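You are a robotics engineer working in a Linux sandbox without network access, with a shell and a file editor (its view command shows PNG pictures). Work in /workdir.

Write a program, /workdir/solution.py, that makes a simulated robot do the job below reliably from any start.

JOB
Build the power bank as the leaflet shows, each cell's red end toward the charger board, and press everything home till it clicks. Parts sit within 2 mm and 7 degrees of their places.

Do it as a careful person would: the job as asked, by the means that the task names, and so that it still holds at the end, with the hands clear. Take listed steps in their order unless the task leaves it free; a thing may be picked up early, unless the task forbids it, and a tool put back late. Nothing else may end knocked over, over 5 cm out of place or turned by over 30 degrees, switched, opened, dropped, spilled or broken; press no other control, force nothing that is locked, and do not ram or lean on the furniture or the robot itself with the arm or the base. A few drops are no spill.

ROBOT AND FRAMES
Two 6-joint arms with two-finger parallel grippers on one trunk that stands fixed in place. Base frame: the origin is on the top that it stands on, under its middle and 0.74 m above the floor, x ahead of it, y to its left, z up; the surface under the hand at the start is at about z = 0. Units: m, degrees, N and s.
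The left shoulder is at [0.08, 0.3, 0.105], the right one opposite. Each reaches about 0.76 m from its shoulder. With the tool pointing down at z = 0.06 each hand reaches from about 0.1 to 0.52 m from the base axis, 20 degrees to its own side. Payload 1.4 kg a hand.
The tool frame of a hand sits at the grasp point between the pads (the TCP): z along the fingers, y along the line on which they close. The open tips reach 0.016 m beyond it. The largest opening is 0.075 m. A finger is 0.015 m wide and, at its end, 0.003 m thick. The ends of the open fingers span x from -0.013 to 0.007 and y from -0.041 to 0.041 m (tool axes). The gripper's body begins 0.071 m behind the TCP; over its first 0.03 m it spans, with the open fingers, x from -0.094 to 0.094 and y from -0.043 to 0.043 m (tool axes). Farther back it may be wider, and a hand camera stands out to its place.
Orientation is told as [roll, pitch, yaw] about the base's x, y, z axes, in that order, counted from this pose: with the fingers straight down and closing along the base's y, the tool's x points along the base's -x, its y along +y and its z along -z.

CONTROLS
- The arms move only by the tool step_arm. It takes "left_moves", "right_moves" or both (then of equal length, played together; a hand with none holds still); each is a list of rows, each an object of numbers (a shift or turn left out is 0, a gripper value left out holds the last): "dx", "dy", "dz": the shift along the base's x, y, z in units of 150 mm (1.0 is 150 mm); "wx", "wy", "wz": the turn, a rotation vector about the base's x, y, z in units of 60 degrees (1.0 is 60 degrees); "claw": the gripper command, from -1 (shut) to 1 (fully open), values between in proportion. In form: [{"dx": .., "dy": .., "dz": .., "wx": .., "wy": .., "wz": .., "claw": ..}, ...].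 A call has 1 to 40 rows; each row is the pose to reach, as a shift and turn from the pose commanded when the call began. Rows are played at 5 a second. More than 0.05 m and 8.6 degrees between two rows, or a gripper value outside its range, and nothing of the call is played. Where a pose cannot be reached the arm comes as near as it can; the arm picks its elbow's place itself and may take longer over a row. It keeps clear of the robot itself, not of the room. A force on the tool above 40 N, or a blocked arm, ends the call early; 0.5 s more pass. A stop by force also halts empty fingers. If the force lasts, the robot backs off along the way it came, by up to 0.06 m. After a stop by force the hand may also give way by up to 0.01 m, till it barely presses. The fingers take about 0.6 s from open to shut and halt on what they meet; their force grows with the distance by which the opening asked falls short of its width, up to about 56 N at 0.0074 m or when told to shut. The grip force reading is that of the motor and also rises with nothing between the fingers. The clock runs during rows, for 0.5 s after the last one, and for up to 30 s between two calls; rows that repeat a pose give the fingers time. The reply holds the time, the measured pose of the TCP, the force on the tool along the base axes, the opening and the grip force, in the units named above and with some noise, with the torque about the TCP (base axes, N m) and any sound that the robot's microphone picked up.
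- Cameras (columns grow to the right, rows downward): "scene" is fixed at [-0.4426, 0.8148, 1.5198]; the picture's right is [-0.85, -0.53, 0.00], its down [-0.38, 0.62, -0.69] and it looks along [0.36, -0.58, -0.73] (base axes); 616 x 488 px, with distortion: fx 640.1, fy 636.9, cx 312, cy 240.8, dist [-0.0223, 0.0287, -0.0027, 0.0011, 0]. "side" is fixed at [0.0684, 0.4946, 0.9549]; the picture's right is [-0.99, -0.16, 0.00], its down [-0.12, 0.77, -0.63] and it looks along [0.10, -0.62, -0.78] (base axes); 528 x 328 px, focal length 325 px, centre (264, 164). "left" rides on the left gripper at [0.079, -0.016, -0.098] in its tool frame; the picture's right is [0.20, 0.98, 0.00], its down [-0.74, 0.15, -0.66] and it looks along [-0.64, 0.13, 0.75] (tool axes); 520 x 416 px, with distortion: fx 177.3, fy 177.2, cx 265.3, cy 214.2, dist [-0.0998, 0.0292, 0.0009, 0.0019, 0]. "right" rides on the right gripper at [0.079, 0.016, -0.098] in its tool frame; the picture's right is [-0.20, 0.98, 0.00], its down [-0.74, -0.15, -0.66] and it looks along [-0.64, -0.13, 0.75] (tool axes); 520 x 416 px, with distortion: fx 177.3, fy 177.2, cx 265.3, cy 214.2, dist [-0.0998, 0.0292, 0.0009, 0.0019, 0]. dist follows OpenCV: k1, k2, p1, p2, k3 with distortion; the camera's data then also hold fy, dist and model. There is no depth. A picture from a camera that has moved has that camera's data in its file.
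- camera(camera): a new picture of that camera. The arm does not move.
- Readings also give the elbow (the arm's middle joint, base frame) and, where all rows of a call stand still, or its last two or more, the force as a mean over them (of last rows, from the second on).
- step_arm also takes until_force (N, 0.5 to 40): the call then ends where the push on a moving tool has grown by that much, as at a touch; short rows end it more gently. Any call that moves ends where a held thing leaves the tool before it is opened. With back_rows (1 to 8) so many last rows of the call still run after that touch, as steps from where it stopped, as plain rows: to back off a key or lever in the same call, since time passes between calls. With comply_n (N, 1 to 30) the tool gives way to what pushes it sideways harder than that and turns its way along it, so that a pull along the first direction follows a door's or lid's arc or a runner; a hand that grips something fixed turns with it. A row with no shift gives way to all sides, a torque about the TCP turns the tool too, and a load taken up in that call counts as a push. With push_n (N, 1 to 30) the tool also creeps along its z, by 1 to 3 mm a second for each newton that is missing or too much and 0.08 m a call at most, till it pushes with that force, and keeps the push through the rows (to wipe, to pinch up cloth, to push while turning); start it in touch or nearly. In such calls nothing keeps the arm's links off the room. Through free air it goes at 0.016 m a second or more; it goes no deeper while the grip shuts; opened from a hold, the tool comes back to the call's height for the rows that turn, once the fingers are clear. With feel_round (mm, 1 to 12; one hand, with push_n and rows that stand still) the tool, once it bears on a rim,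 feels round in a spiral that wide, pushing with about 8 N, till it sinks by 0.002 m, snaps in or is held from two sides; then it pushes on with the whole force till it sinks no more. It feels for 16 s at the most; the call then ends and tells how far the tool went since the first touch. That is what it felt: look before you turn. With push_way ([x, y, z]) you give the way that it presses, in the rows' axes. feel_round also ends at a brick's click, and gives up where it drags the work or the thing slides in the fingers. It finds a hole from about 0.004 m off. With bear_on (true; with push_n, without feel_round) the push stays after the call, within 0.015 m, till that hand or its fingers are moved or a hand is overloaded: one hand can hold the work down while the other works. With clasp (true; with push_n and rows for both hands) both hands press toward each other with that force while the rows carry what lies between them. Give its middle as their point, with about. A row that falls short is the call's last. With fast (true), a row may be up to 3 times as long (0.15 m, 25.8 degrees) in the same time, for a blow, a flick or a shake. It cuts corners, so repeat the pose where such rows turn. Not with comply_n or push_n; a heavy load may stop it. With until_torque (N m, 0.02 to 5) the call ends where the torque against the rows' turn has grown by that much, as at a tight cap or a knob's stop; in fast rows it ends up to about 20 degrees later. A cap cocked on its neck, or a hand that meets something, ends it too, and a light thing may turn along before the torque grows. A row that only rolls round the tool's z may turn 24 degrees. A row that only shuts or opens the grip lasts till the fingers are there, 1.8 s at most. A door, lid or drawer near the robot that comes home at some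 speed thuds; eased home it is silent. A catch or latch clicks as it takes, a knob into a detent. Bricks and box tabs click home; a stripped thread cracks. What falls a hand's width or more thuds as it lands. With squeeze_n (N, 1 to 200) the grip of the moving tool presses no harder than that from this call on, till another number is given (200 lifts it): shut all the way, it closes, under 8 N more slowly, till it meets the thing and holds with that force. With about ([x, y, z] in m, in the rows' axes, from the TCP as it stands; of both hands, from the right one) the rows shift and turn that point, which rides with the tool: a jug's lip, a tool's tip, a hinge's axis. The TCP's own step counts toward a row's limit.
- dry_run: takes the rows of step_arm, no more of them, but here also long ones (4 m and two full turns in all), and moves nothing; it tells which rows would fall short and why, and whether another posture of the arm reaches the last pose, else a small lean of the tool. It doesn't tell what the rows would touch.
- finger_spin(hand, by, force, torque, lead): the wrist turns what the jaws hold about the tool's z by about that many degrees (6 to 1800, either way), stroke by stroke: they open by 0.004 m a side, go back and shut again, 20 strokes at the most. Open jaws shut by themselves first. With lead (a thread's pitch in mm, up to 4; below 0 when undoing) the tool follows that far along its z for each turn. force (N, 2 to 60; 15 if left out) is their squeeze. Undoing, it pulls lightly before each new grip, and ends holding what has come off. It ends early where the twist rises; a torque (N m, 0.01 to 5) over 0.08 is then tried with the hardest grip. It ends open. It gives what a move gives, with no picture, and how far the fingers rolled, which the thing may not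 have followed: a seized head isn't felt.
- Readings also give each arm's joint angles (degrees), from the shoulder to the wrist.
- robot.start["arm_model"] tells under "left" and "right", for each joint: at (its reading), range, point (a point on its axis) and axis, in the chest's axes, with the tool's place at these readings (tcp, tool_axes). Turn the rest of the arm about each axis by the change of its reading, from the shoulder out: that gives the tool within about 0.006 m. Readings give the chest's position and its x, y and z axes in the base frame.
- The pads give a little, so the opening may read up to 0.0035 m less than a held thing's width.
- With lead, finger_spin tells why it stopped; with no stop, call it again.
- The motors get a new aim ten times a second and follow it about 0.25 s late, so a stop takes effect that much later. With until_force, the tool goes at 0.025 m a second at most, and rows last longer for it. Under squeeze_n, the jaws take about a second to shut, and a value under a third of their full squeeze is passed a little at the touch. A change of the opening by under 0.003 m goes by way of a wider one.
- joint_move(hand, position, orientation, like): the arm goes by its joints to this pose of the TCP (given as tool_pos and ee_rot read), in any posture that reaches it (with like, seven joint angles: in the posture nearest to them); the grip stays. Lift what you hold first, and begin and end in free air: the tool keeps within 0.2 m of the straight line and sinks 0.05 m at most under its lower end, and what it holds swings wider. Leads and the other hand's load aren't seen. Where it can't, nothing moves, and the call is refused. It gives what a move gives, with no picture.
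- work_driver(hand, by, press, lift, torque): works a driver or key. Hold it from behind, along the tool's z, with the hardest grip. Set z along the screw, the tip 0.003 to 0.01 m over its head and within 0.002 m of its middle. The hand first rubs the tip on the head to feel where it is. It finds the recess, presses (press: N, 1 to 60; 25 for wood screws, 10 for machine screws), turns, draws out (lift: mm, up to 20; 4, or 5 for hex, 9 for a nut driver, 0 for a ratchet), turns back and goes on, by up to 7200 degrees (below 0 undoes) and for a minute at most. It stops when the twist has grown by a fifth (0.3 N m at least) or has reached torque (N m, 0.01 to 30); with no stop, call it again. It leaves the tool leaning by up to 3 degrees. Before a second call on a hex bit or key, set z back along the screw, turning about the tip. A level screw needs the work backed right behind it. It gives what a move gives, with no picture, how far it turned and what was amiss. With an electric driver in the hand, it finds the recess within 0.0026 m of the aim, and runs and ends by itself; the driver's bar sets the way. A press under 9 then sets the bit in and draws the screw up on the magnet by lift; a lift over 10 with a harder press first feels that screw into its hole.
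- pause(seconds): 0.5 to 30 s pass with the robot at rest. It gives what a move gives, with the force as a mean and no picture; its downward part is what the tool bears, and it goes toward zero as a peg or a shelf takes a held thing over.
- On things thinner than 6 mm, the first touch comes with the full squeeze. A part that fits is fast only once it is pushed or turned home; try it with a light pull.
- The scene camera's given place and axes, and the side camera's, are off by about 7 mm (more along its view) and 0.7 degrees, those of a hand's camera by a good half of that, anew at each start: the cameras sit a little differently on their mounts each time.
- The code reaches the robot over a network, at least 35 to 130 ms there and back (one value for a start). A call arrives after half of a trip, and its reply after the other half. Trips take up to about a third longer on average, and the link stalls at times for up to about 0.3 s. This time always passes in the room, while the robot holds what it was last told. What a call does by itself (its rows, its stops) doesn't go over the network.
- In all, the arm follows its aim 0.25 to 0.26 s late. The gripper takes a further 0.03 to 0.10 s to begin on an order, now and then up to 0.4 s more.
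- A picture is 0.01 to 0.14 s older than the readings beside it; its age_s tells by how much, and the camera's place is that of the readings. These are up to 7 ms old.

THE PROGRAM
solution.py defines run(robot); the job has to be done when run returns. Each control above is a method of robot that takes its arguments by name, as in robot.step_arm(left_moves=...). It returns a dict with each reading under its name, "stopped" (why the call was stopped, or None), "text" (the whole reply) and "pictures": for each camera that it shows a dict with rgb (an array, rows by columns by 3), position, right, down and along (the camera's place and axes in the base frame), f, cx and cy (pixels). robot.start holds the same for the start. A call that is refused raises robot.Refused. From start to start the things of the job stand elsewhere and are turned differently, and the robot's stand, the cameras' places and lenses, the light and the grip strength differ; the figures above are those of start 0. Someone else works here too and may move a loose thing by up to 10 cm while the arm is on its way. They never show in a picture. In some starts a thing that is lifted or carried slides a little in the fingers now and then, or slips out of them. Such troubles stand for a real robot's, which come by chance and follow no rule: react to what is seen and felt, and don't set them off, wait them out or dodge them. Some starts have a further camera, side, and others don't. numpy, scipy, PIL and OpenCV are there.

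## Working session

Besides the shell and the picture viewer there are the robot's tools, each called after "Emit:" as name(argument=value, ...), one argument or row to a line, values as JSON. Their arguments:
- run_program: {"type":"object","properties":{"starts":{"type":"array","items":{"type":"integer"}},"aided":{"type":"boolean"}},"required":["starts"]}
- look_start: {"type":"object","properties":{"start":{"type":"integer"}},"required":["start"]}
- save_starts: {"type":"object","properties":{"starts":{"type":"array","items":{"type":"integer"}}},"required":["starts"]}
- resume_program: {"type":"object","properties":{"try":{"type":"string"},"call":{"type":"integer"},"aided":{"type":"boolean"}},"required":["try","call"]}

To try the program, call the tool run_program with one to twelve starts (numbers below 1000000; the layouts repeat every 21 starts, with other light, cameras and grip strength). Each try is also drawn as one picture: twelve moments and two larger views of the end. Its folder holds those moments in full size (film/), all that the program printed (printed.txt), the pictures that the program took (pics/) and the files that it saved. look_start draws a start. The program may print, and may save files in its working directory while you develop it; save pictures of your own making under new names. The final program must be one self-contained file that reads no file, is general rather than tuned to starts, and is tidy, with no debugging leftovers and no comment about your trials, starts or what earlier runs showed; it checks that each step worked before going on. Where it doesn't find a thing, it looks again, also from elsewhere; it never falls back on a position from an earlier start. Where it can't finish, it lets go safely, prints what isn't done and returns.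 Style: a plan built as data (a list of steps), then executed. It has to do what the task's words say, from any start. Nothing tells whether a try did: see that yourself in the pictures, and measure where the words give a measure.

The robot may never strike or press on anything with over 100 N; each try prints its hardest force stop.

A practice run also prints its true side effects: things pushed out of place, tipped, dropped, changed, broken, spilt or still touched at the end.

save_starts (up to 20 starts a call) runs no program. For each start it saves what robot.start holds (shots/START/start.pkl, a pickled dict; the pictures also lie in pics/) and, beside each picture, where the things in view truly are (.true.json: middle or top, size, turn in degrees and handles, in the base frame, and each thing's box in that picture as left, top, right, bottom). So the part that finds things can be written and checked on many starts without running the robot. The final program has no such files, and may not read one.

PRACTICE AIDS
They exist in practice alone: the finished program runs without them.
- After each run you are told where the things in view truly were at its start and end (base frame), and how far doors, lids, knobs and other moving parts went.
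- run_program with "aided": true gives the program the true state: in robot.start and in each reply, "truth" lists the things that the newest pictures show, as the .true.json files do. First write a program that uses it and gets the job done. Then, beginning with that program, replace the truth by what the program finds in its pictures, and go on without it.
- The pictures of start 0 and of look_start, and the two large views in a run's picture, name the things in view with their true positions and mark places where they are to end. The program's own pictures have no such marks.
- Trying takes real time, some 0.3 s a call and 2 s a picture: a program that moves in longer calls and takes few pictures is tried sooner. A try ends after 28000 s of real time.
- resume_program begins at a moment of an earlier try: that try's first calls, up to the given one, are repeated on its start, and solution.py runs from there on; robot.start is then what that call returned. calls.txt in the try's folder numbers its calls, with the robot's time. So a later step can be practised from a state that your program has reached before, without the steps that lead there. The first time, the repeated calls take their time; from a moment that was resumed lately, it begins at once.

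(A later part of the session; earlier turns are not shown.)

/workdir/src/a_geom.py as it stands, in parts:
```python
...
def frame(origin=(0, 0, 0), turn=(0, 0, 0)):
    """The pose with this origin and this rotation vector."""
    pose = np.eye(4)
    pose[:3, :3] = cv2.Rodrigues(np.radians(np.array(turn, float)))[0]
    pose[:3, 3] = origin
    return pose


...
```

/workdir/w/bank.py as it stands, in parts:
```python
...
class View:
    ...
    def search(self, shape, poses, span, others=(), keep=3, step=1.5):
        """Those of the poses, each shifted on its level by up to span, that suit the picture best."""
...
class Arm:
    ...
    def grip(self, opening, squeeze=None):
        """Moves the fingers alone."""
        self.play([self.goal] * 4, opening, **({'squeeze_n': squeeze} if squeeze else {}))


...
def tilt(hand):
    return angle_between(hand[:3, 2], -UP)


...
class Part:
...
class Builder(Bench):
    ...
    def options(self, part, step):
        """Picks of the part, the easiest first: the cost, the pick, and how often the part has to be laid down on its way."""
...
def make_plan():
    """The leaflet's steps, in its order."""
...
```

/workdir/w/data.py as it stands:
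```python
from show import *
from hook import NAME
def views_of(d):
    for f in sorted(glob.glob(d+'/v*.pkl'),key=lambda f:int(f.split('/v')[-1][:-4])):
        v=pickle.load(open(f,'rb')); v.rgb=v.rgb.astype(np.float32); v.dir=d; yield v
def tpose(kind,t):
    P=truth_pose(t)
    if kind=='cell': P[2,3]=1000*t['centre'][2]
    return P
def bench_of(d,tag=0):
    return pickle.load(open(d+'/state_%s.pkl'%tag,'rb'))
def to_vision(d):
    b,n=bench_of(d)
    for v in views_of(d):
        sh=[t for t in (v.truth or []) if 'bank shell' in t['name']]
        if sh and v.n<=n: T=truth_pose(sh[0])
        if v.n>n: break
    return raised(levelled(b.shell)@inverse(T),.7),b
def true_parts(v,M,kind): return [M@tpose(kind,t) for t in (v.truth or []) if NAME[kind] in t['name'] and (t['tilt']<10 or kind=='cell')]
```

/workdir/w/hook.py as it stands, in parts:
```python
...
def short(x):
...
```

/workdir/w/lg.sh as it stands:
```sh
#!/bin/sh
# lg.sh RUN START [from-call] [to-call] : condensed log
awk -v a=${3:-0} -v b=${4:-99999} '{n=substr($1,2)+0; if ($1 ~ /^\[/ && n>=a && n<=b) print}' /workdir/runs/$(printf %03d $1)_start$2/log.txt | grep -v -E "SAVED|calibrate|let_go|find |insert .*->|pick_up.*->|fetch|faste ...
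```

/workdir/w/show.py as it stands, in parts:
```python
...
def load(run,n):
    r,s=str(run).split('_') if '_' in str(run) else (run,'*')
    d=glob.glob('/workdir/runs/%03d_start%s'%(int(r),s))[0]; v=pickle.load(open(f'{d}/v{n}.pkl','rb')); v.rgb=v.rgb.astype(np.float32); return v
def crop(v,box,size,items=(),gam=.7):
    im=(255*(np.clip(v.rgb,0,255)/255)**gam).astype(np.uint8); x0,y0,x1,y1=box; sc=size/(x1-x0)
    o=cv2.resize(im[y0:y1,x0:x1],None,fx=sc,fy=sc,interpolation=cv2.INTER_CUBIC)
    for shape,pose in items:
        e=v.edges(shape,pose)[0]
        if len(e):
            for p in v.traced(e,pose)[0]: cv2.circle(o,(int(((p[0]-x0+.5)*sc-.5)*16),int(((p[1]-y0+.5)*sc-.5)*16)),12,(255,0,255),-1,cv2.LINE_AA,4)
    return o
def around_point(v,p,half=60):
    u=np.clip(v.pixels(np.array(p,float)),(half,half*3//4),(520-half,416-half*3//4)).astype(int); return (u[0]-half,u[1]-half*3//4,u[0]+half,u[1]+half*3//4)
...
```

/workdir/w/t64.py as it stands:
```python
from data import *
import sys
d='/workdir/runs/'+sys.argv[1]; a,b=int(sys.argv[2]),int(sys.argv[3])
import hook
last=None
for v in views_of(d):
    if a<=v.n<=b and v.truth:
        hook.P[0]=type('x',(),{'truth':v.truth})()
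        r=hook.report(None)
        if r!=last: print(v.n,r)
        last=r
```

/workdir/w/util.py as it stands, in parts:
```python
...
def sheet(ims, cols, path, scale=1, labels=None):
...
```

```bash
cd /workdir
cd w; for s in 59 63 48; do grep -E "FORCED DROP board" ../runs/039_start$s/log.txt; done; python t64.py 039_start59 95 125 | cut -c1-200;  python t64.py 039_start63 110 126 | cut -c1-200; python t64.py 039_start48 108 126 | cut -c1-200; W=200 sh lg.sh 39 59 93 110; W=200 sh lg.sh 39 63 113 126;  W=200 sh lg.sh 39 48 110 130
```

```text
[93 99s] FORCED DROP board P(267.4,-250.7,48.3 h-82.4 t0.3)
[113 157s] FORCED DROP board P(162.3,-514.8,47.8 h75.9 t0.5)
[109 129s] FORCED DROP board P(284.6,-195.2,35.9 h164.9 t0.6)
99 shell [0.266, -0.328, 0.012] -82.0 board(-73,0,12 y178 t148)
119 shell [0.071, -0.524, 0.012] -1.0 board(95,-0,19 y-105 t147)
108 shell [0.212, -0.169, 0.012] 165.0 board(-73,-3,43 y0 t1)
115 shell [0.212, -0.169, 0.012] 165.0 board(-71,-0,16 y-2 t22)
93 FORCED DROP board P(267.4,-250.7,48.3 h-82.4 t0.3)
94 MISHAP the held thing left the tool
95 grip 0 0.0
96 recover 
96 choose_shell charger board 
105 locate None 
113 FORCED DROP board P(162.3,-514.8,47.8 h75.9 t0.5)
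114 MISHAP the held thing left the tool
115 grip 0 0.1
116 recover 
116 choose_shell charger board 
125 locate None 
110 MISHAP the held thing left the tool
111 grip 0 0.1
112 recover 
112 choose_shell charger board 
127 fused askew(4) (v115 v118 v121 v124 v127) -> (2.24 Fit(P(276.1,-189.7,13.4 h163.5 t22.0) s0.82 v0.91)) 
127 locate Fit(P(276.1,-189.7,13.4 h163.5 t22.0) s0.82 v0.91) EST (-71.2,-0.3,17.4) y-1 t22 TRUE (-71.3,-0.5,16.0) y-2 t22 foot8
```

```bash
cd /workdir/w; W=200 sh lg.sh 39 48 127 165 | head -20; python - <<'E'
from show import *
ims=[];lab=[]
for run,n,p in (('39_59',99,(256,-256,15)),('39_59',102,(256,-256,15)),('39_63',119,(135,-525,18)),('39_63',122,(135,-525,18)),('39_48',121,(276,-190,15)),('39_48',127,(276,-190,15))):
    v=load(run,n); ims.append(crop(v,around_point(v,p,70),420)); lab.append('%s %d'%(run,n))
sheet(ims,3,'/workdir/w/a.png',labels=lab)
E
```

```text
127 fused askew(4) (v115 v118 v121 v124 v127) -> (2.24 Fit(P(276.1,-189.7,13.4 h163.5 t22.0) s0.82 v0.91)) 
127 locate Fit(P(276.1,-189.7,13.4 h163.5 t22.0) s0.82 v0.91) EST (-71.2,-0.3,17.4) y-1 t22 TRUE (-71.3,-0.5,16.0) y-2 t22 foot8
160 MISHAP no board is to be seen within reach
161 grip 19.00 18.9
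162 recover 
162 choose_shell charger board 
```

View /workdir/w/a.png

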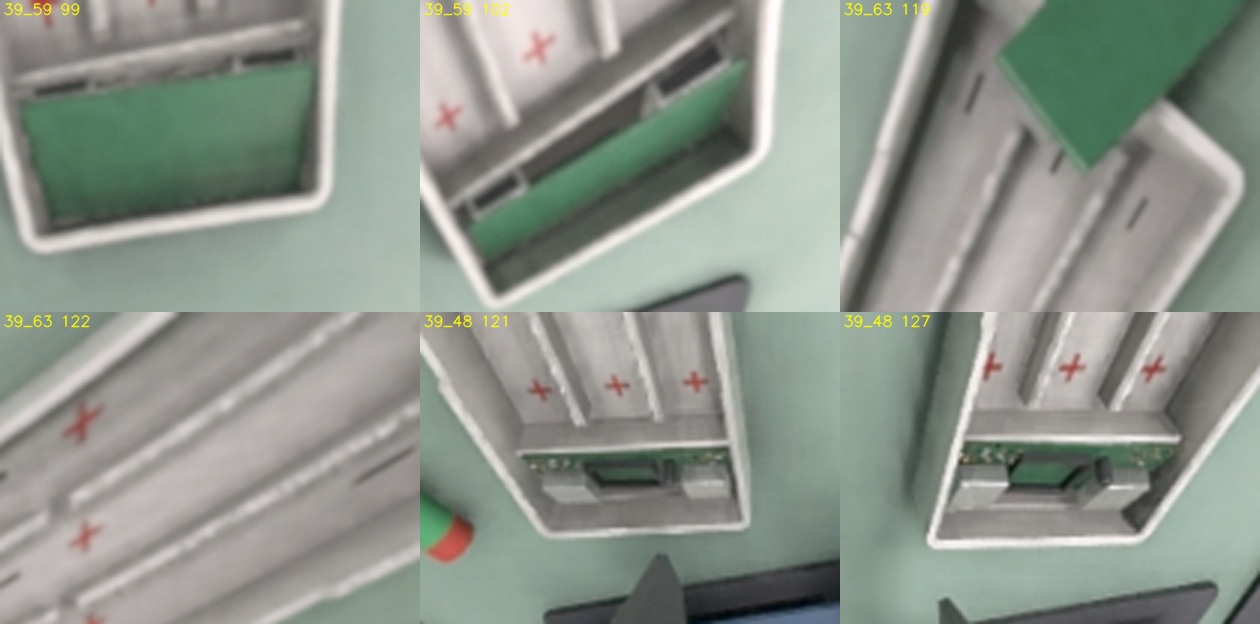

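```bash
cd /workdir/w; python sum.py 39 66 62 46 52 | cut -c1-700 | sed -E 's/the held thing left the tool/DROP/g; s/there is no room to lay the [a-z]* down/NOROOM/g; s/is to be seen within reach//g' | head -50; W=170 sh lg.sh 39 48 232 250; W=170 sh lg.sh 39 63 242 258
```

```text
== start 46 steps 2 calls 440 sim 793
  2 button cap: 141:DROP; 158:the cap has fallen onto a seat
  ..200:DROP; 211:gone; 235:gone; 250:gone; 265:gone; 280:gone; 295:gone; 310:gone; 310:no display was found that can be reached; 340:the grip on the display failed; 365:the display has moved; 398:put_down; 422:put_down; 422:NOROOM; 425:put_down; 425:NOROOM; 427:put_down; 427:there is no room to lay the display
== start 52 steps 9 calls 2602 sim 5983
  2 button cap: 144:DROP; 156:gone
  3 red strip: 233:DROP; 245:gone; 260:gone; 283:the grip on the display failed; 295:gone; 322:put_down; 342:the display has moved; 354:gone; 373:a pose is out of reach; 446:the grip on the display failed; 466:gone; 481:gone; 520:gone; 541:gone; 556:gone; 571:gone; 571:no display was found that can be reached; 597:gone;
  4 black strip: 751:DROP; 763:gone; 775:gone; 787:gone; 814:put_down; 842:put_down; 863:STOP DROP; the comma; 897:put_down; 921:put_down; 921:STOP DROP; the comma; 952:put_down; 979:put_down; 1006:put_down; 1033:put_down; 1063:put_down; 1063:the yellow strip cannot be turne
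  5 middle cell: 2225:DROP; 2249:STOP DROP; the comma
  6 right cell: 2335:DROP; 2365:put_down
  8 middle cell: 2486:put_down; 2486:DROP; 2497:gone
  ..if s.n>LIMIT[0]: raise RuntimeError('too many calls'); RuntimeError: too many calls
== start 62 steps 1 calls 666 sim 973
  1 charger board: 70:find_shell; 88:put_down
  ..148:DROP; 195:no cap ; 248:no cap ; 298:no cap ; FAILED; 323:put_down; 364:the display does not go in; 380:the display does not go in; 398:the display does not go in; 407:put_down; 459:the display does not go in; 472:the display does not go in; 491:the display does not go in; 500:put_down; 540:the
== start 66 steps 14 calls 1044 sim 1472
  3 display shell: 190:DROP; 201:gone
  10 middle cell: 571:STOP DROP; the comma; 584:gone
  12 left cell: 703:DROP; 718:the cell has fallen onto a seat
  13 first strap: 752:DROP; 764:gone
  ..881:DROP; 932:no lid ; 986:no lid ; 1039:no lid ; FAILED
232 recover 
232 STEP FAILED charger board the charger board could not be put in
232 choose_shell button cap 
238 fused flat(2) (v235 v238) -> (1.70 Fit(P(164.6,17.4,0.6 h71.0 t0.0) s1.00 v1.00)) 
238 fused flat(2) (v235 v238) -> (1.70 Fit(P(164.6,17.4,0.6 h124.8 t0.0) s0.94 v1.00)) 
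238 fused flat(2) (v235 v238) -> (1.70 Fit(P(164.7,17.3,0.6 h88.3 t0.0) s1.00 v1.00)) 
238 locate Fit(P(164.6,17.4,0.6 h71.0 t0.0) s1.00 v1.00) EST (92.1,-171.0,8.6) y-94 t0 TRUE (91.4,-171.2,8.0) y175 t0 foot0
241 choose button cap Pick(P(0.0,0.0,8.0 h180.0 t0.0) y0 w8 o20 ())) 
245 MISHAP the cap has moved
246 grip 23.80 23.4
247 glide P(165.0,17.3,42.0 h-109.1 t0.1) None err [-0.26 -0.28 -2.] F [-0.3 -0.1 -0.8]
248 recover 
248 choose_shell button cap 
247 fused flat(2) (v244 v247) -> (2.00 Fit(P(545.7,-109.2,0.8 h14.7 t0.0) s1.00 v1.00)) 
247 fused flat(2) (v244 v247) -> (2.00 Fit(P(545.6,-109.2,0.8 h-7.0 t0.0) s1.00 v1.00)) 
247 fused flat(2) (v244 v247) -> (2.00 Fit(P(545.7,-109.2,0.8 h154.3 t0.0) s1.00 v1.00)) 
247 locate Fit(P(545.7,-109.2,0.8 h14.7 t0.0) s1.00 v1.00) EST (485.4,421.7,8.2) y15 t0 TRUE (466.8,419.2,8.0) y-171 t0 foot0
250 choose button cap Pick(P(0.8,-1.6,8.6 h-45.0 t36.2) y0 w8 o20 ())) 
253 glide P(537.3,-100.2,28.5 h-30.4 t36.2) None err [-0.68 -0.84 -3.72] F [ 0.5 0.1 -1.8]
255 MISHAP the cap has moved
256 grip 23.90 24.0
257 recover 
257 choose_shell button cap 
```

```bash
cd /workdir/w; W=200 sh lg.sh 39 66 878 935 | head; python t64.py 039_start62 148 165 | cut -c1-200;  W=200 sh lg.sh 39 62 146 170 | head -12; W=210 sh lg.sh 39 46 198 425 | grep -v -E "fused|recover|choose_shell|make_up|glide" | head -50
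```

```text
880 FORCED DROP lid P(355.2,-276.0,40.1 h-90.1 t0.5)
881 MISHAP the held thing left the tool
882 grip 0 0.4
884 recover 
884 choose_shell lid 
896 fused flat(4) (v887 v890 v893 v896) -> (2.44 Fit(P(357.7,-274.3,0.2 h-92.4 t0.5) s0.86 v0.79)) 
896 fused flat(4) (v887 v890 v893 v896) -> (2.42 Fit(P(357.7,-274.3,0.2 h-92.4 t0.4) s0.99 v0.62)) 
896 fused flat(4) (v887 v890 v893 v896) -> (2.44 Fit(P(357.7,-274.2,0.3 h-92.4 t0.3) s0.99 v0.62)) 
896 fused flat(4) (v887 v890 v893 v896) -> (2.43 Fit(P(357.7,-274.2,0.3 h-92.4 t0.3) s0.99 v0.62)) 
896 fused flat(4) (v887 v890 v893 v896) -> (2.40 Fit(P(357.7,-274.3,0.2 h-92.4 t0.4) s0.99 v0.62)) 
153 shell [0.226, -0.219, 0.012] 90.0 board(-74,-0,13 y-1 t0) cap(-79,-3,16 y-65 t110)
147 FORCED DROP cap P(239.4,-289.0,52.2 h159.8 t0.6)
148 MISHAP the held thing left the tool
149 grip 0 0.0
150 recover 
150 choose_shell button cap 
162 fused askew(4) (v153 v156 v159 v162) -> (0.57 Fit(P(211.0,-297.1,5.5 h15.1 t7.9) s0.79 v0.39)) 
162 fused askew(3) (v153 v156 v159 v162) -> (2.95 Fit(P(218.7,-298.6,19.9 h-0.9 t67.6) s1.00 v0.53)) 
162 fused askew(3) (v153 v156 v159 v162) -> (0.33 Fit(P(215.4,-299.1,0.3 h-176.4 t18.7) s0.72 v0.50)) 
162 fused flat(2) (v153 v156 v159 v162) -> (1.28 Fit(P(212.2,-295.8,8.3 h6.8 t0.2) s0.67 v0.50)) 
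162 fused askew(2) (v153 v156 v159 v162) -> (1.66 Fit(P(216.7,-288.7,6.5 h169.8 t39.0) s1.00 v0.36)) 
162 fused askew(2) (v153 v156 v159 v162) -> (0.31 Fit(P(213.9,-298.5,-0.2 h145.8 t13.6) s0.72 v0.50)) 
162 locate Fit(P(218.7,-298.6,19.9 h-0.9 t67.6) s1.00 v0.53) EST (-79.8,-4.3,16.6) y-91 t112 TRUE (-79.0,-3.0,16.0) y-65 t110 foot8
199 FORCED DROP display P(252.6,-235.1,51.3 h-161.0 t2.8)
200 MISHAP the held thing left the tool
201 grip 0 0.0
211 locate None 
226 locate Fit(P(379.8,-272.9,21.4 h-1.8 t75.5) s0.91 v1.00) EST (-50.7,97.7,19.0) y88 t105 TRUE (-80.0,-20.0,28.0) y-179 t79 foot16
235 locate None 
250 locate None 
265 locate None 
280 locate None 
295 locate None 
310 sight_shell v310 -> False Fit(P(282.0,-316.5,0.3 h-89.5 t0.3) s0.90 v0.16)
310 locate None 
310 MISHAP no display was found that can be reached
311 grip 78.10 75.1
330 locate Fit(P(263.8,-239.5,33.5 h-161.8 t37.4) s0.80 v0.82) EST (-80.3,-20.0,28.0) y-72 t142 TRUE (-80.0,-20.0,28.0) y-179 t79 foot16
331 choose display Pick(P(0.0,5.5,8.1 h90.0 t12.0) y90 w14 o18 (0, 168))) 
336 close_in Fit(P(263.7,-241.5,34.2 h-161.7 t37.3) s0.62 v0.82)
339 grip 0 15 8.0
340 grip 18.40 18.1
340 MISHAP the grip on the display failed
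341 grip 21.10 21.1
359 locate Fit(P(272.5,-224.5,37.9 h-164.1 t66.9) s0.80 v0.51) EST (-79.0,-20.6,35.0) y-65 t113 TRUE (-78.9,-19.6,28.0) y-180 t76 foot16
360 choose display Pick(P(0.4,-2.0,7.6 h12.0 t90.0) y0 w15 o27 (90, 12))) 
365 MISHAP the display has moved
366 grip 30.80 30.9
383 locate Fit(P(266.0,-219.5,26.7 h81.5 t76.4) s0.80 v0.86) EST (-79.4,-19.2,28.2) y180 t76 TRUE (-78.9,-19.6,28.0) y-180 t76 foot16
384 choose display Pick(P(-0.6,0.1,7.6 h84.0 t90.0) y0 w15 o20 (90, 84))) 
388 close_in Fit(P(266.6,-219.2,26.6 h81.4 t76.5) s0.66 v0.88)
390 grip 0 15 15.0
392 resting_place display display@P(-0.5,-7.6,0.7 h180.0 t90.0) P(0.6,-0.5,7.6 h-96.0 t90.0) Grip(point=(0, 0, 7.6), yaw=0, width=15. -> P(15.0,-545.0,7.7 h165.0 t90.0) 
395 sight_held v395 True s1.00 v0.24) held P(-1.9,-7.6,0.0 h180.0 t90.0) EST (282.7,-214.2,47.4) y-56 t89 TRUE (281.7,-212.5,50.0) y98 t89 foot42
397 grip 25.20 25.0
398 put_down display 
413 locate Fit(P(15.9,-542.8,7.4 h0.9 t89.8) s0.97 v1.00) EST (282.3,-216.6,5.0) y-25 t90 TRUE (282.2,-215.5,7.0) y82 t90 foot0
414 choose display Pick(P(-1.7,0.0,6.6 h-0.0 t60.0) y0 w18 o30 (0, 300))) 
419 close_in Fit(P(16.6,-543.0,7.4 h0.6 t89.8) s0.94 v1.00)
421 grip 0 15 17.7
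422 resting_place display display@P(7.5,0.0,2.2 h180.0 t60.0) P(1.9,0.0,7.6 h180.0 t60.0) Grip(point=(0, 0, 7.6), yaw=0, width=18, 
422 MISHAP there is no room to lay the display down
423 grip 0 17.2
425 resting_place display display@P(7.5,0.0,2.2 h180.0 t60.0) P(1.9,0.0,7.6 h180.0 t60.0) Grip(point=(0, 0, 7.6), yaw=0, width=18, 
425 MISHAP there is no room to lay the display down
```

```bash
cd /workdir/w; grep -n "locate lid" ../runs/039_start66/log.txt | cut -c1-250 | head -3; python - <<'E'
from show import *
ims=[];lab=[]
for run,n,p,h in (('39_66',887,(357,-274,5),150),('39_66',896,(357,-274,5),150),('39_62',156,(218,-298,15),50),('39_46',205,(263,-239,25),50),('39_46',208,(263,-239,25),50),('39_46',330,(263,-239,25),50)):
    try: v=load(run,n)
    except Exception as e: print(run,n,e); continue
    ims.append(crop(v,around_point(v,p,h),420)); lab.append('%s %d'%(run,n))
sheet(ims,3,'/workdir/w/a.png',labels=lab)
E
ls ../runs/039_start46 | grep -E "^v2[01]"
```

```text
867:[863 1282s]   locate lid@P(425.2,-315.4,17.0 h-82.8 t0.1)  -> Fit(P(425.5,-316.0,17.0 h-82.9 t0.0) s1.00 v0.97) EST (46.9,138.6,19.7) y9 t0 TRUE (46.2,138.7,19.0) y9 t0 foot16
896:[896 1333s]   locate lid@P(335.9,-268.6,-1.0 h-91.4 t0.0)  -> Fit(P(357.7,-274.2,0.3 h-92.4 t0.3) s0.99 v0.62) EST (7.1,69.7,2.8) y-1 t1 TRUE (6.6,69.3,4.0) y-1 t2 foot0
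913:[950 1388s]   locate lid@P(359.5,-274.3,0.4 h-93.1 t1.0)  -> Fit(P(357.6,-273.9,0.1 h-92.3 t0.4) s0.80 v0.96) EST (6.7,69.6,2.7) y-1 t1 TRUE (6.6,69.3,4.0) y-1 t2 foot0
v205.pkl
v208.pkl
v21.pkl
v211.pkl
v214.pkl
v217.pkl
```

View /workdir/w/a.png

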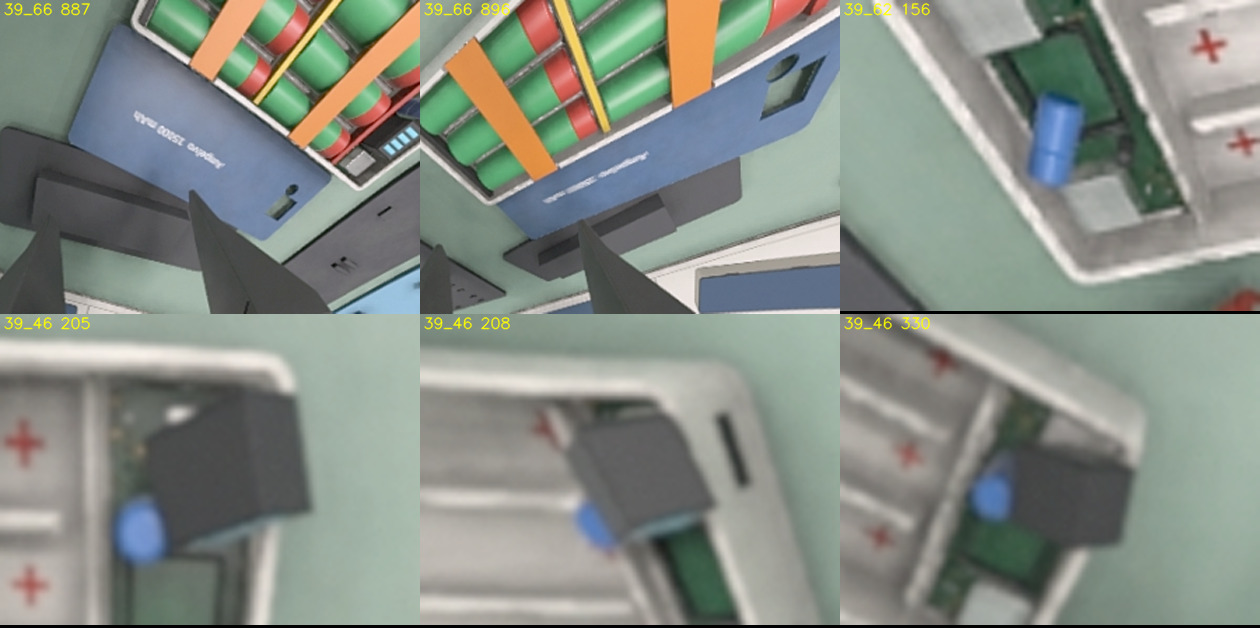

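```bash
cd /workdir/w; W=230 sh lg.sh 39 52 750 1010 | grep -v -E "fused|recover|choose_shell|make_up|glide|settle" | sed -E 's/Grip\(point=//; s/yellow strip//g; s/@P\([^)]*\)//' | head -60
```

```text
750 FORCED DROP  P(370.6,-213.7,55.2 h-111.8 t0.3)
751 MISHAP the held thing left the tool
752 grip 0 0.0
763 locate None 
775 locate None 
787 locate None 
799 locate Fit(P(365.7,-213.9,19.8 h91.4 t86.0) s0.80 v1.00) EST (-124.2,92.0,19.1) y-172 t86 TRUE (-122.3,93.8,19.0) y7 t87 foot5
800 choose  Pick(P(-1.9,-0.6,8.5 h108.0 t90.0) y0 w17 o29 (90, 72))) 
804 close_in Fit(P(365.7,-213.3,19.9 h90.9 t86.2) s0.80 v1.00)
806 grip 0 15 16.3
808 resting_place   P(-1.9,0.8,8.5 h-108.0 t90.0) (0, 0, 8.5), yaw=0, width=17, -> P(180.0,-80.0,2.2 h-30.0 t90.0) 
811 sight_held v811 True s0.88 v0.55) held P(0.3,-8.5,-1.5 h180.0 t90.0) EST (-235.5,-124.3,45.1) y-136 t90 TRUE (-236.1,-120.7,43.0) y-134 t91 foot41
813 grip 27 27.3
814 put_down  
826 locate Fit(P(179.0,-80.2,2.5 h-46.7 t90.0) s0.80 v1.00) EST (-235.3,-127.2,2.7) y-74 t90 TRUE (-235.7,-123.6,2.0) y66 t90 foot0
827 choose  Pick(P(-1.3,-25.4,8.5 h84.0 t90.0) y0 w17 o29 (90, 84))) 
832 close_in Fit(P(179.8,-79.5,2.4 h-97.8 t90.0) s0.80 v1.00)
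834 grip 0 15 16.2
836 resting_place   P(0.9,26.0,8.5 h-96.0 t90.0) (0, 20, 8.5), yaw=0, width=17 -> P(180.0,-80.0,2.2 h-30.0 t90.0) 
839 sight_held v839 True s0.80 v0.80) held P(25.9,-8.5,-1.6 h180.0 t90.0) EST (-232.8,-126.7,39.7) y153 t90 TRUE (-232.6,-124.3,39.0) y-6 t90 foot36
841 grip 27 27.0
842 put_down  
854 locate Fit(P(163.3,-72.7,2.6 h166.6 t89.9) s0.80 v1.00) EST (-233.9,-128.1,2.8) y105 t90 TRUE (-234.6,-124.5,2.0) y67 t90 foot0
855 choose  Pick(P(1.3,-25.4,8.5 h96.0 t90.0) y0 w17 o29 (90, 84))) 
860 close_in Fit(P(164.3,-72.0,2.5 h99.2 t90.0) s0.80 v1.00)
862 grip 0 15 16.2
863 !! stopped in row 6 (right hand): the held thing left the tool; the commanded pose is now the measured one ['stopped in row 6 (right hand): the held thing left the tool; the commanded pose is now the measured one']
863 MISHAP stopped in row 6 (right hand): the held thing left the tool; the commanded pose is now the measured one
864 grip 0 0.0
878 locate Fit(P(176.9,-79.5,2.6 h13.3 t90.0) s0.80 v1.00) EST (-235.5,-129.5,2.8) y-79 t90 TRUE (-235.4,-125.6,2.0) y12 t90 foot0
879 choose  Pick(P(-2.4,-25.0,8.5 h72.0 t90.0) y0 w17 o29 (90, 72))) 
886 close_in Fit(P(177.2,-78.1,2.6 h-102.8 t90.0) s0.75 v1.00)
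889 grip 0 15 16.3
891 resting_place   P(2.3,24.4,8.5 h-108.0 t90.0) (0, 20, 8.5), yaw=0, width=17 -> P(180.0,-80.0,2.2 h-30.0 t90.0) 
894 sight_held v894 True s0.80 v0.80) held P(24.6,-8.5,-5.1 h180.0 t90.0) EST (-233.0,-127.0,44.9) y49 t90 TRUE (-233.5,-125.4,44.0) y162 t90 foot42
896 grip 27 27.0
897 put_down  
909 locate Fit(P(163.4,-73.1,2.6 h-153.8 t89.9) s0.80 v0.99) EST (-233.7,-128.0,2.8) y94 t90 TRUE (-234.6,-124.5,2.0) y67 t90 foot0
910 choose  Pick(P(2.4,-25.0,8.5 h108.0 t90.0) y0 w17 o29 (90, 72))) 
915 close_in Fit(P(164.3,-71.8,2.7 h152.5 t89.9) s0.74 v1.00)
917 grip 0 15 16.3
919 resting_place   P(1.7,25.6,8.5 h-108.0 t90.0) (0, 20, 8.5), yaw=0, width=17 -> P(180.0,-80.0,2.2 h-30.0 t90.0) 
921 !! stopped in row 5 (right hand): the held thing left the tool; the commanded pose is now the measured one ['stopped in row 5 (right hand): the held thing left the tool; the commanded pose is now the measured one']
921 MISHAP stopped in row 5 (right hand): the held thing left the tool; the commanded pose is now the measured one
922 grip 0 0.1
935 locate Fit(P(140.6,-67.6,2.5 h-130.9 t90.0) s0.80 v1.00) EST (-238.3,-150.7,2.9) y99 t90 TRUE (-238.7,-148.2,2.0) y61 t90 foot0
936 choose  Pick(P(1.3,14.6,8.5 h96.0 t90.0) y0 w17 o29 (90, 264))) 
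942 close_in Fit(P(140.1,-65.8,2.6 h87.5 t90.0) s0.80 v1.00)
944 grip 0 15 16.2
946 resting_place   P(-0.4,15.4,8.5 h84.0 t90.0) (0, 20, 8.5), yaw=0, width=17 -> P(180.0,-80.0,2.2 h150.0 t90.0) 
949 sight_held v949 True s0.95 v0.41) held P(-15.1,-8.5,2.1 h0.0 t90.0) EST (-233.5,-130.6,42.4) y-125 t89 TRUE (-233.1,-128.4,41.0) y-139 t90 foot39
951 grip 27 27.5
952 put_down  
964 locate Fit(P(160.9,-71.9,2.6 h-161.4 t89.9) s0.80 v1.00) EST (-234.4,-130.6,2.8) y96 t90 TRUE (-234.2,-127.5,2.0) y67 t90 foot0
965 choose  Pick(P(2.4,-25.0,8.5 h108.0 t90.0) y0 w17 o29 (90, 72))) 
969 close_in Fit(P(161.7,-70.9,2.6 h147.8 t89.9) s0.75 v1.00)
971 grip 0 15 16.1
973 resting_place   P(2.8,24.2,8.5 h-108.0 t90.0) (0, 20, 8.5), yaw=0, width=17 -> P(180.0,-80.0,2.2 h-30.0 t90.0) 
976 sight_held v976 True s0.81 v0.81) held P(24.7,-8.5,-4.6 h180.0 t90.0) EST (-232.4,-128.1,42.2) y52 t90 TRUE (-232.3,-126.3,42.0) y128 t90 foot39
978 grip 27 27.1
```

```bash
cd /workdir/w; grep -h "w62" ../runs/039_start*/log.txt | cut -c1-60 | wc -l; for s in 52 54 55 47 66; do echo $s; grep -E "choose .*strip.*Pick" ../runs/039_start$s/log.txt | sed -E 's/.*Pick\(P\([^)]*\)//' | sort | uniq -c | sort -rn | head -8; done; grep -n -A14 "w62" ../runs/039_start54/log.txt | grep -v -E "fused|sight_shell|find|choose_shell" | sed -E 's/ +/ /g' | cut -c1-210 | head -24
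```

```text
39
52
     22  y0 w17 o29 (90, 72))) 
     13  y0 w62 o74 (0, 264))) 
     10  y0 w17 o29 (90, 84))) 
      3  y90 w3 o15 ())) 
      1  y0 w17 o29 (90, 264))) 
      1  y0 w17 o29 (90, 252))) 
54
      3  y90 w3 o15 ())) 
55
      3  y90 w3 o15 ())) 
47
      4  y90 w3 o15 ())) 
66
      3  y90 w3 o15 ())) 
```

```bash
cd /workdir/w; cat real.py | head -30; cat > t65.py <<'E'
from data import *
import time,hook
b,n=bench_of('/workdir/runs/039_start52',3)
class R:
    def dry_run(s,**k): return {'text':''}
b.robot=b.arm.robot=R()
step=[s for s in make_plan() if s.kind=='yellow strip'][0]
for z in (2.2,2.6):
  for yaw in (-30,60):
    pose=frame((180,-80,z),(0,0,yaw))@FALLEN
    part=Part('yellow strip',pose,9,True)
    t=time.time(); o=list(itertools.islice(b.options(part,step),400)); print(z,yaw,len(o),time.time()-t)
    for c,p,s in [x for x in o if x[1].grip.width>60 and tilt(pose@x[1].reach)>29][:4]+o[:1]: print('  %.1f'%c,hook.short(p),s,'tilt %.0f'%tilt(pose@p.reach),(pose@p.reach)[2,3])
E
python t65.py
```

```text
"""Offline benches rebuilt from stored views."""
from data import *
import time
def real(d,cache={}):
    d='/workdir/runs/'+d; b,n=bench_of(d); V=[v for v in views_of(d) if v.n<=n]
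    b.__dict__.pop('bare',None); b.votes=np.zeros((2,*TABLE.shape[:2])); b.room.told=b.arm.told; b.todo=make_plan(); b.loose=[]; b.fumbles=0
    for v in V: v.hand=b.arm.chain.pose(v.joints); v.mount=b.mount
    b.room.measure(V)
    for k,v in enumerate(V): b.notice(v,600*(k<4 or k>=len(V)-12))
    def can_reach(*poses,opening=None):
        for p in poses:
            j=b.arm.chain.solve(p)
            if j is None or b.room.own_gap(j)<BIAS[0]: return False
        return True
    b.can_reach=can_reach; b.find_shell=lambda:None; b.V=V
    return b
BIAS=[4]
def draw_map(b,extra=()):
    img=np.repeat(b.bare.T[::-1,:,None]*np.uint8(200),3,2); img=cv2.resize(img,None,fx=2.5,fy=2.5,interpolation=0)
    px=lambda p:np.c_[(p[:,0]+62)/2,(97-p[:,1])/2].astype(np.int32)
    for p in b.loose+[Part('shell',b.shell)]: cv2.polylines(img,[cv2.convexHull(px(carry(p.pose,SHAPES[p.kind].corners)))],True,(0,0,255),1)
    for p in extra: cv2.polylines(img,[cv2.convexHull(px(carry(p.pose,SHAPES[p.kind].corners)))],True,(0,160,0),2)
    for q in px(carry(b.room.stand,[(0,y,0) for y in b.room.leaflets])): cv2.circle(img,tuple(q.tolist()),2,(255,0,0),-1)
    return img
if __name__=='__main__':
    ims=[]
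    for d in sys.argv[1:]:
        b=real(d); t0=time.time(); out=[]; ex=[]
        if not b.is_handy(b.shell,2.6):
            c=b.choose_shell(None); P=b.resting_place(None,c[0],c[2].hold,c[2].grip) if c else None
2.2 -30 22 1.600944995880127
  40.2 Pick(P(-1.3,-14.6,8.5 h-84.0 t90.0) y0 w17 o29 (90, 264)) 2 tilt 6 3.471071874729886
2.2 60 25 1.6351771354675293
  40.2 Pick(P(-1.3,0.0,19.4 h0.0 t84.0) y0 w62 o74 (0, 264)) 2 tilt 6 3.471071874729887
2.6 -30 22 1.6022558212280273
  40.1 Pick(P(-1.3,-14.6,8.5 h-84.0 t90.0) y0 w17 o29 (90, 264)) 2 tilt 6 3.8710718747298865
2.6 60 25 1.5946922302246094
  40.2 Pick(P(-1.3,0.0,19.4 h0.0 t84.0) y0 w62 o74 (0, 264)) 2 tilt 6 3.871071874729887
```

```bash
cd /workdir/w; W=200 sh lg.sh 39 52 232 470 | grep -v -E "fused|recover|choose_shell|make_up|glide|settle|grip [0-9.]* [0-9.]*$" | sed -E 's/Grip\(point=//; s/display//g; s/@P\([^)]*\)//' | head -42
```

```text
232 FORCED DROP  P(168.2,-287.0,51.6 h141.5 t25.4)
233 MISHAP the held thing left the tool
245 locate None 
260 locate None 
275 locate Fit(P(225.4,-397.4,36.7 h-97.3 t88.5) s0.86 v1.00) EST (75.3,-23.7,36.5) y0 t91 TRUE (33.4,-91.6,7.0) y83 t90 foot0
276 choose  Pick(P(0.0,2.0,7.4 h-90.0 t84.0) y90 w14 o26 (0, 276))) 
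280 close_in Fit(P(224.6,-396.9,29.1 h-97.2 t88.5) s0.61 v0.78)
282 grip 0 15 0.0
283 MISHAP the grip on the  failed
295 locate None 
307 locate Fit(P(177.8,-344.0,7.6 h-18.6 t90.0) s1.00 v1.00) EST (32.9,-91.3,7.8) y169 t90 TRUE (33.4,-91.6,7.0) y83 t90 foot0
308 choose  Pick(P(2.0,-0.2,7.6 h-96.0 t90.0) y0 w15 o27 (-90, 96))) 
312 close_in Fit(P(177.9,-344.1,7.6 h-1.2 t90.0) s1.00 v1.00)
314 grip 0 15 14.9
316 resting_place   P(-2.5,0.4,7.6 h84.0 t90.0) (0, 0, 7.6), yaw=0, width=15. -> P(210.0,-500.0,7.7 h15.0 t90.0) 
319 sight_held v319 True s0.88 v0.53) held P(-0.0,7.6,-2.1 h0.0 t90.0) EST (178.1,-40.3,49.4) y-83 t90 TRUE (177.3,-40.7,49.0) y-127 t90 foot42
322 put_down  
337 locate Fit(P(202.7,-502.2,15.3 h-165.3 t0.0) s1.00 v1.00) EST (181.9,-40.0,7.1) y-68 t180 TRUE (168.8,-119.3,7.0) y112 t90 foot0
338 choose  Pick(P(-0.8,0.0,9.4 h0.0 t24.0) y0 w18 o30 (0, 156))) 
342 MISHAP the  has moved
354 locate None 
369 locate Fit(P(261.8,-248.7,37.9 h83.5 t38.8) s0.84 v1.00) EST (-77.2,-18.6,31.5) y-179 t141 TRUE (168.8,-119.3,7.0) y112 t90 foot0
370 ?? dry 20 right hand would fall short: row 11, 12, 13, 14, 15 (row 11: the arm would meet the robot's body; short by 0.003 m and 6.0 degrees; another posture of the arm reaches the last pose)
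371 choose  Pick(P(0.0,1.9,8.2 h-90.0 t72.0) y90 w14 o26 (0, 108))) 
373 !! None ["right hand out of reach, approached as far as the arm can: row 19 (row 19: the arm would meet the robot's body; short by 0.008 m and 9.0 degrees)"]
373 MISHAP a pose is out of reach
375 !! None ["right hand out of reach, approached as far as the arm can: row 2 (row 2: the arm would meet the robot's body; short by 0.009 m and 2.0 degrees)"]
390 locate Fit(P(281.0,-256.1,30.1 h177.4 t68.8) s0.85 v1.00) EST (-77.9,6.1,26.9) y-85 t111 TRUE (168.8,-119.3,7.0) y112 t90 foot0
405 locate Fit(P(277.4,-258.5,11.7 h-7.5 t90.0) s0.63 v0.54) EST (-76.4,3.0,11.4) y90 t90 TRUE (168.8,-119.3,7.0) y112 t90 foot0
420 locate Fit(P(345.8,-134.2,14.0 h1.5 t17.6) s0.81 v1.00) EST (-201.8,56.9,6.5) y99 t163 TRUE (168.8,-119.3,7.0) y112 t90 foot0
435 locate Fit(P(404.2,-243.5,28.1 h89.1 t62.1) s0.96 v1.00) EST (-99.1,120.2,24.1) y-174 t118 TRUE (168.8,-119.3,7.0) y112 t90 foot0
436 choose  Pick(P(-0.0,-3.4,12.0 h-90.0 t60.0) y90 w14 o22 (0, 120))) 
441 close_in Fit(P(401.6,-243.3,31.5 h89.0 t62.1) s0.61 v0.62)
445 grip 0 15 0.0
446 MISHAP the grip on the  failed
466 locate None 
```

```bash
cd /workdir/w; cat > t66.py <<'E'
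import re,glob,sys,numpy as np,collections
R=collections.defaultdict(list)
for f in sorted(glob.glob('/workdir/runs/%s_start*/log.txt'%sys.argv[1])):
    best=0;nv=0
    for l in open(f):
        m=re.search(r'fused \w+\(\d+\) \(([v\d ]+)\)\s+-> \(([\d.]+)',l)
        if m: best=max(best,float(m[2])); nv=len(m[1].split())
        m=re.search(r'locate ([a-z ]+)@.*EST \(([^)]*)\) y(\S+) t(\d+) TRUE \(([^)]*)\) y(\S+) t(\d+)',l)
        if m:
            e=np.array(eval(m[2]))-eval(m[5]); far=np.linalg.norm(eval(m[2]))
            bad=np.linalg.norm(e)>5+far/25
            R[m[1].split()[-1],nv>2,bad].append(best)
        if ' locate ' in l: best=0
for k in sorted(R):
    v=np.sort(R[k]); print(k,len(v),v.round(1).tolist() if len(v)<14 else (v[:7].round(1).tolist(),'..',np.median(v).round(1),v[-1]))
E
python t66.py 039
```

```text
('board', False, np.False_) 12 [0.5, 0.6, 0.7, 0.8, 1.0, 1.2, 1.3, 1.3, 1.3, 1.4, 1.5, 1.6]
('board', True, np.False_) 4 [1.4, 2.2, 2.3, 2.4]
('cap', False, np.False_) 14 ([1.7, 1.9, 2.0, 2.0, 2.0, 2.0, 2.0], '..', np.float64(2.0), np.float64(2.0))
('cap', True, np.False_) 21 ([2.3, 2.9, 3.0, 3.0, 3.1, 3.3, 3.5], '..', np.float64(3.8), np.float64(4.0))
('cell', False, np.False_) 26 ([1.4, 1.5, 1.6, 1.6, 1.6, 1.6, 1.6], '..', np.float64(1.7), np.float64(1.85))
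('cell', True, np.False_) 26 ([1.5, 1.5, 2.0, 2.0, 2.1, 2.2, 2.3], '..', np.float64(2.5), np.float64(3.47))
('display', False, np.False_) 7 [1.7, 1.7, 1.7, 1.8, 1.8, 2.0, 2.0]
('display', True, np.False_) 12 [0.6, 0.8, 1.3, 1.5, 2.9, 3.6, 3.8, 4.0, 4.0, 4.0, 4.0, 4.2]
('display', True, np.True_) 12 [0.7, 0.7, 0.7, 0.7, 0.8, 0.8, 0.8, 1.0, 1.0, 1.0, 1.0, 1.5]
('lid', False, np.False_) 4 [1.8, 2.0, 2.0, 2.0]
('lid', True, np.False_) 6 [2.4, 2.7, 2.8, 2.9, 3.4, 3.7]
('strap', False, np.False_) 8 [1.5, 1.6, 1.6, 1.6, 1.7, 1.7, 1.8, 1.8]
('strap', True, np.False_) 3 [3.1, 3.1, 3.4]
('strip', False, np.False_) 15 ([0.7, 0.7, 0.7, 0.7, 0.7, 0.8, 0.8], '..', np.float64(0.8), np.float64(1.65))
('strip', True, np.False_) 48 ([1.7, 2.0, 2.0, 2.0, 2.0, 2.0, 2.0], '..', np.float64(2.1), np.float64(2.19))
```

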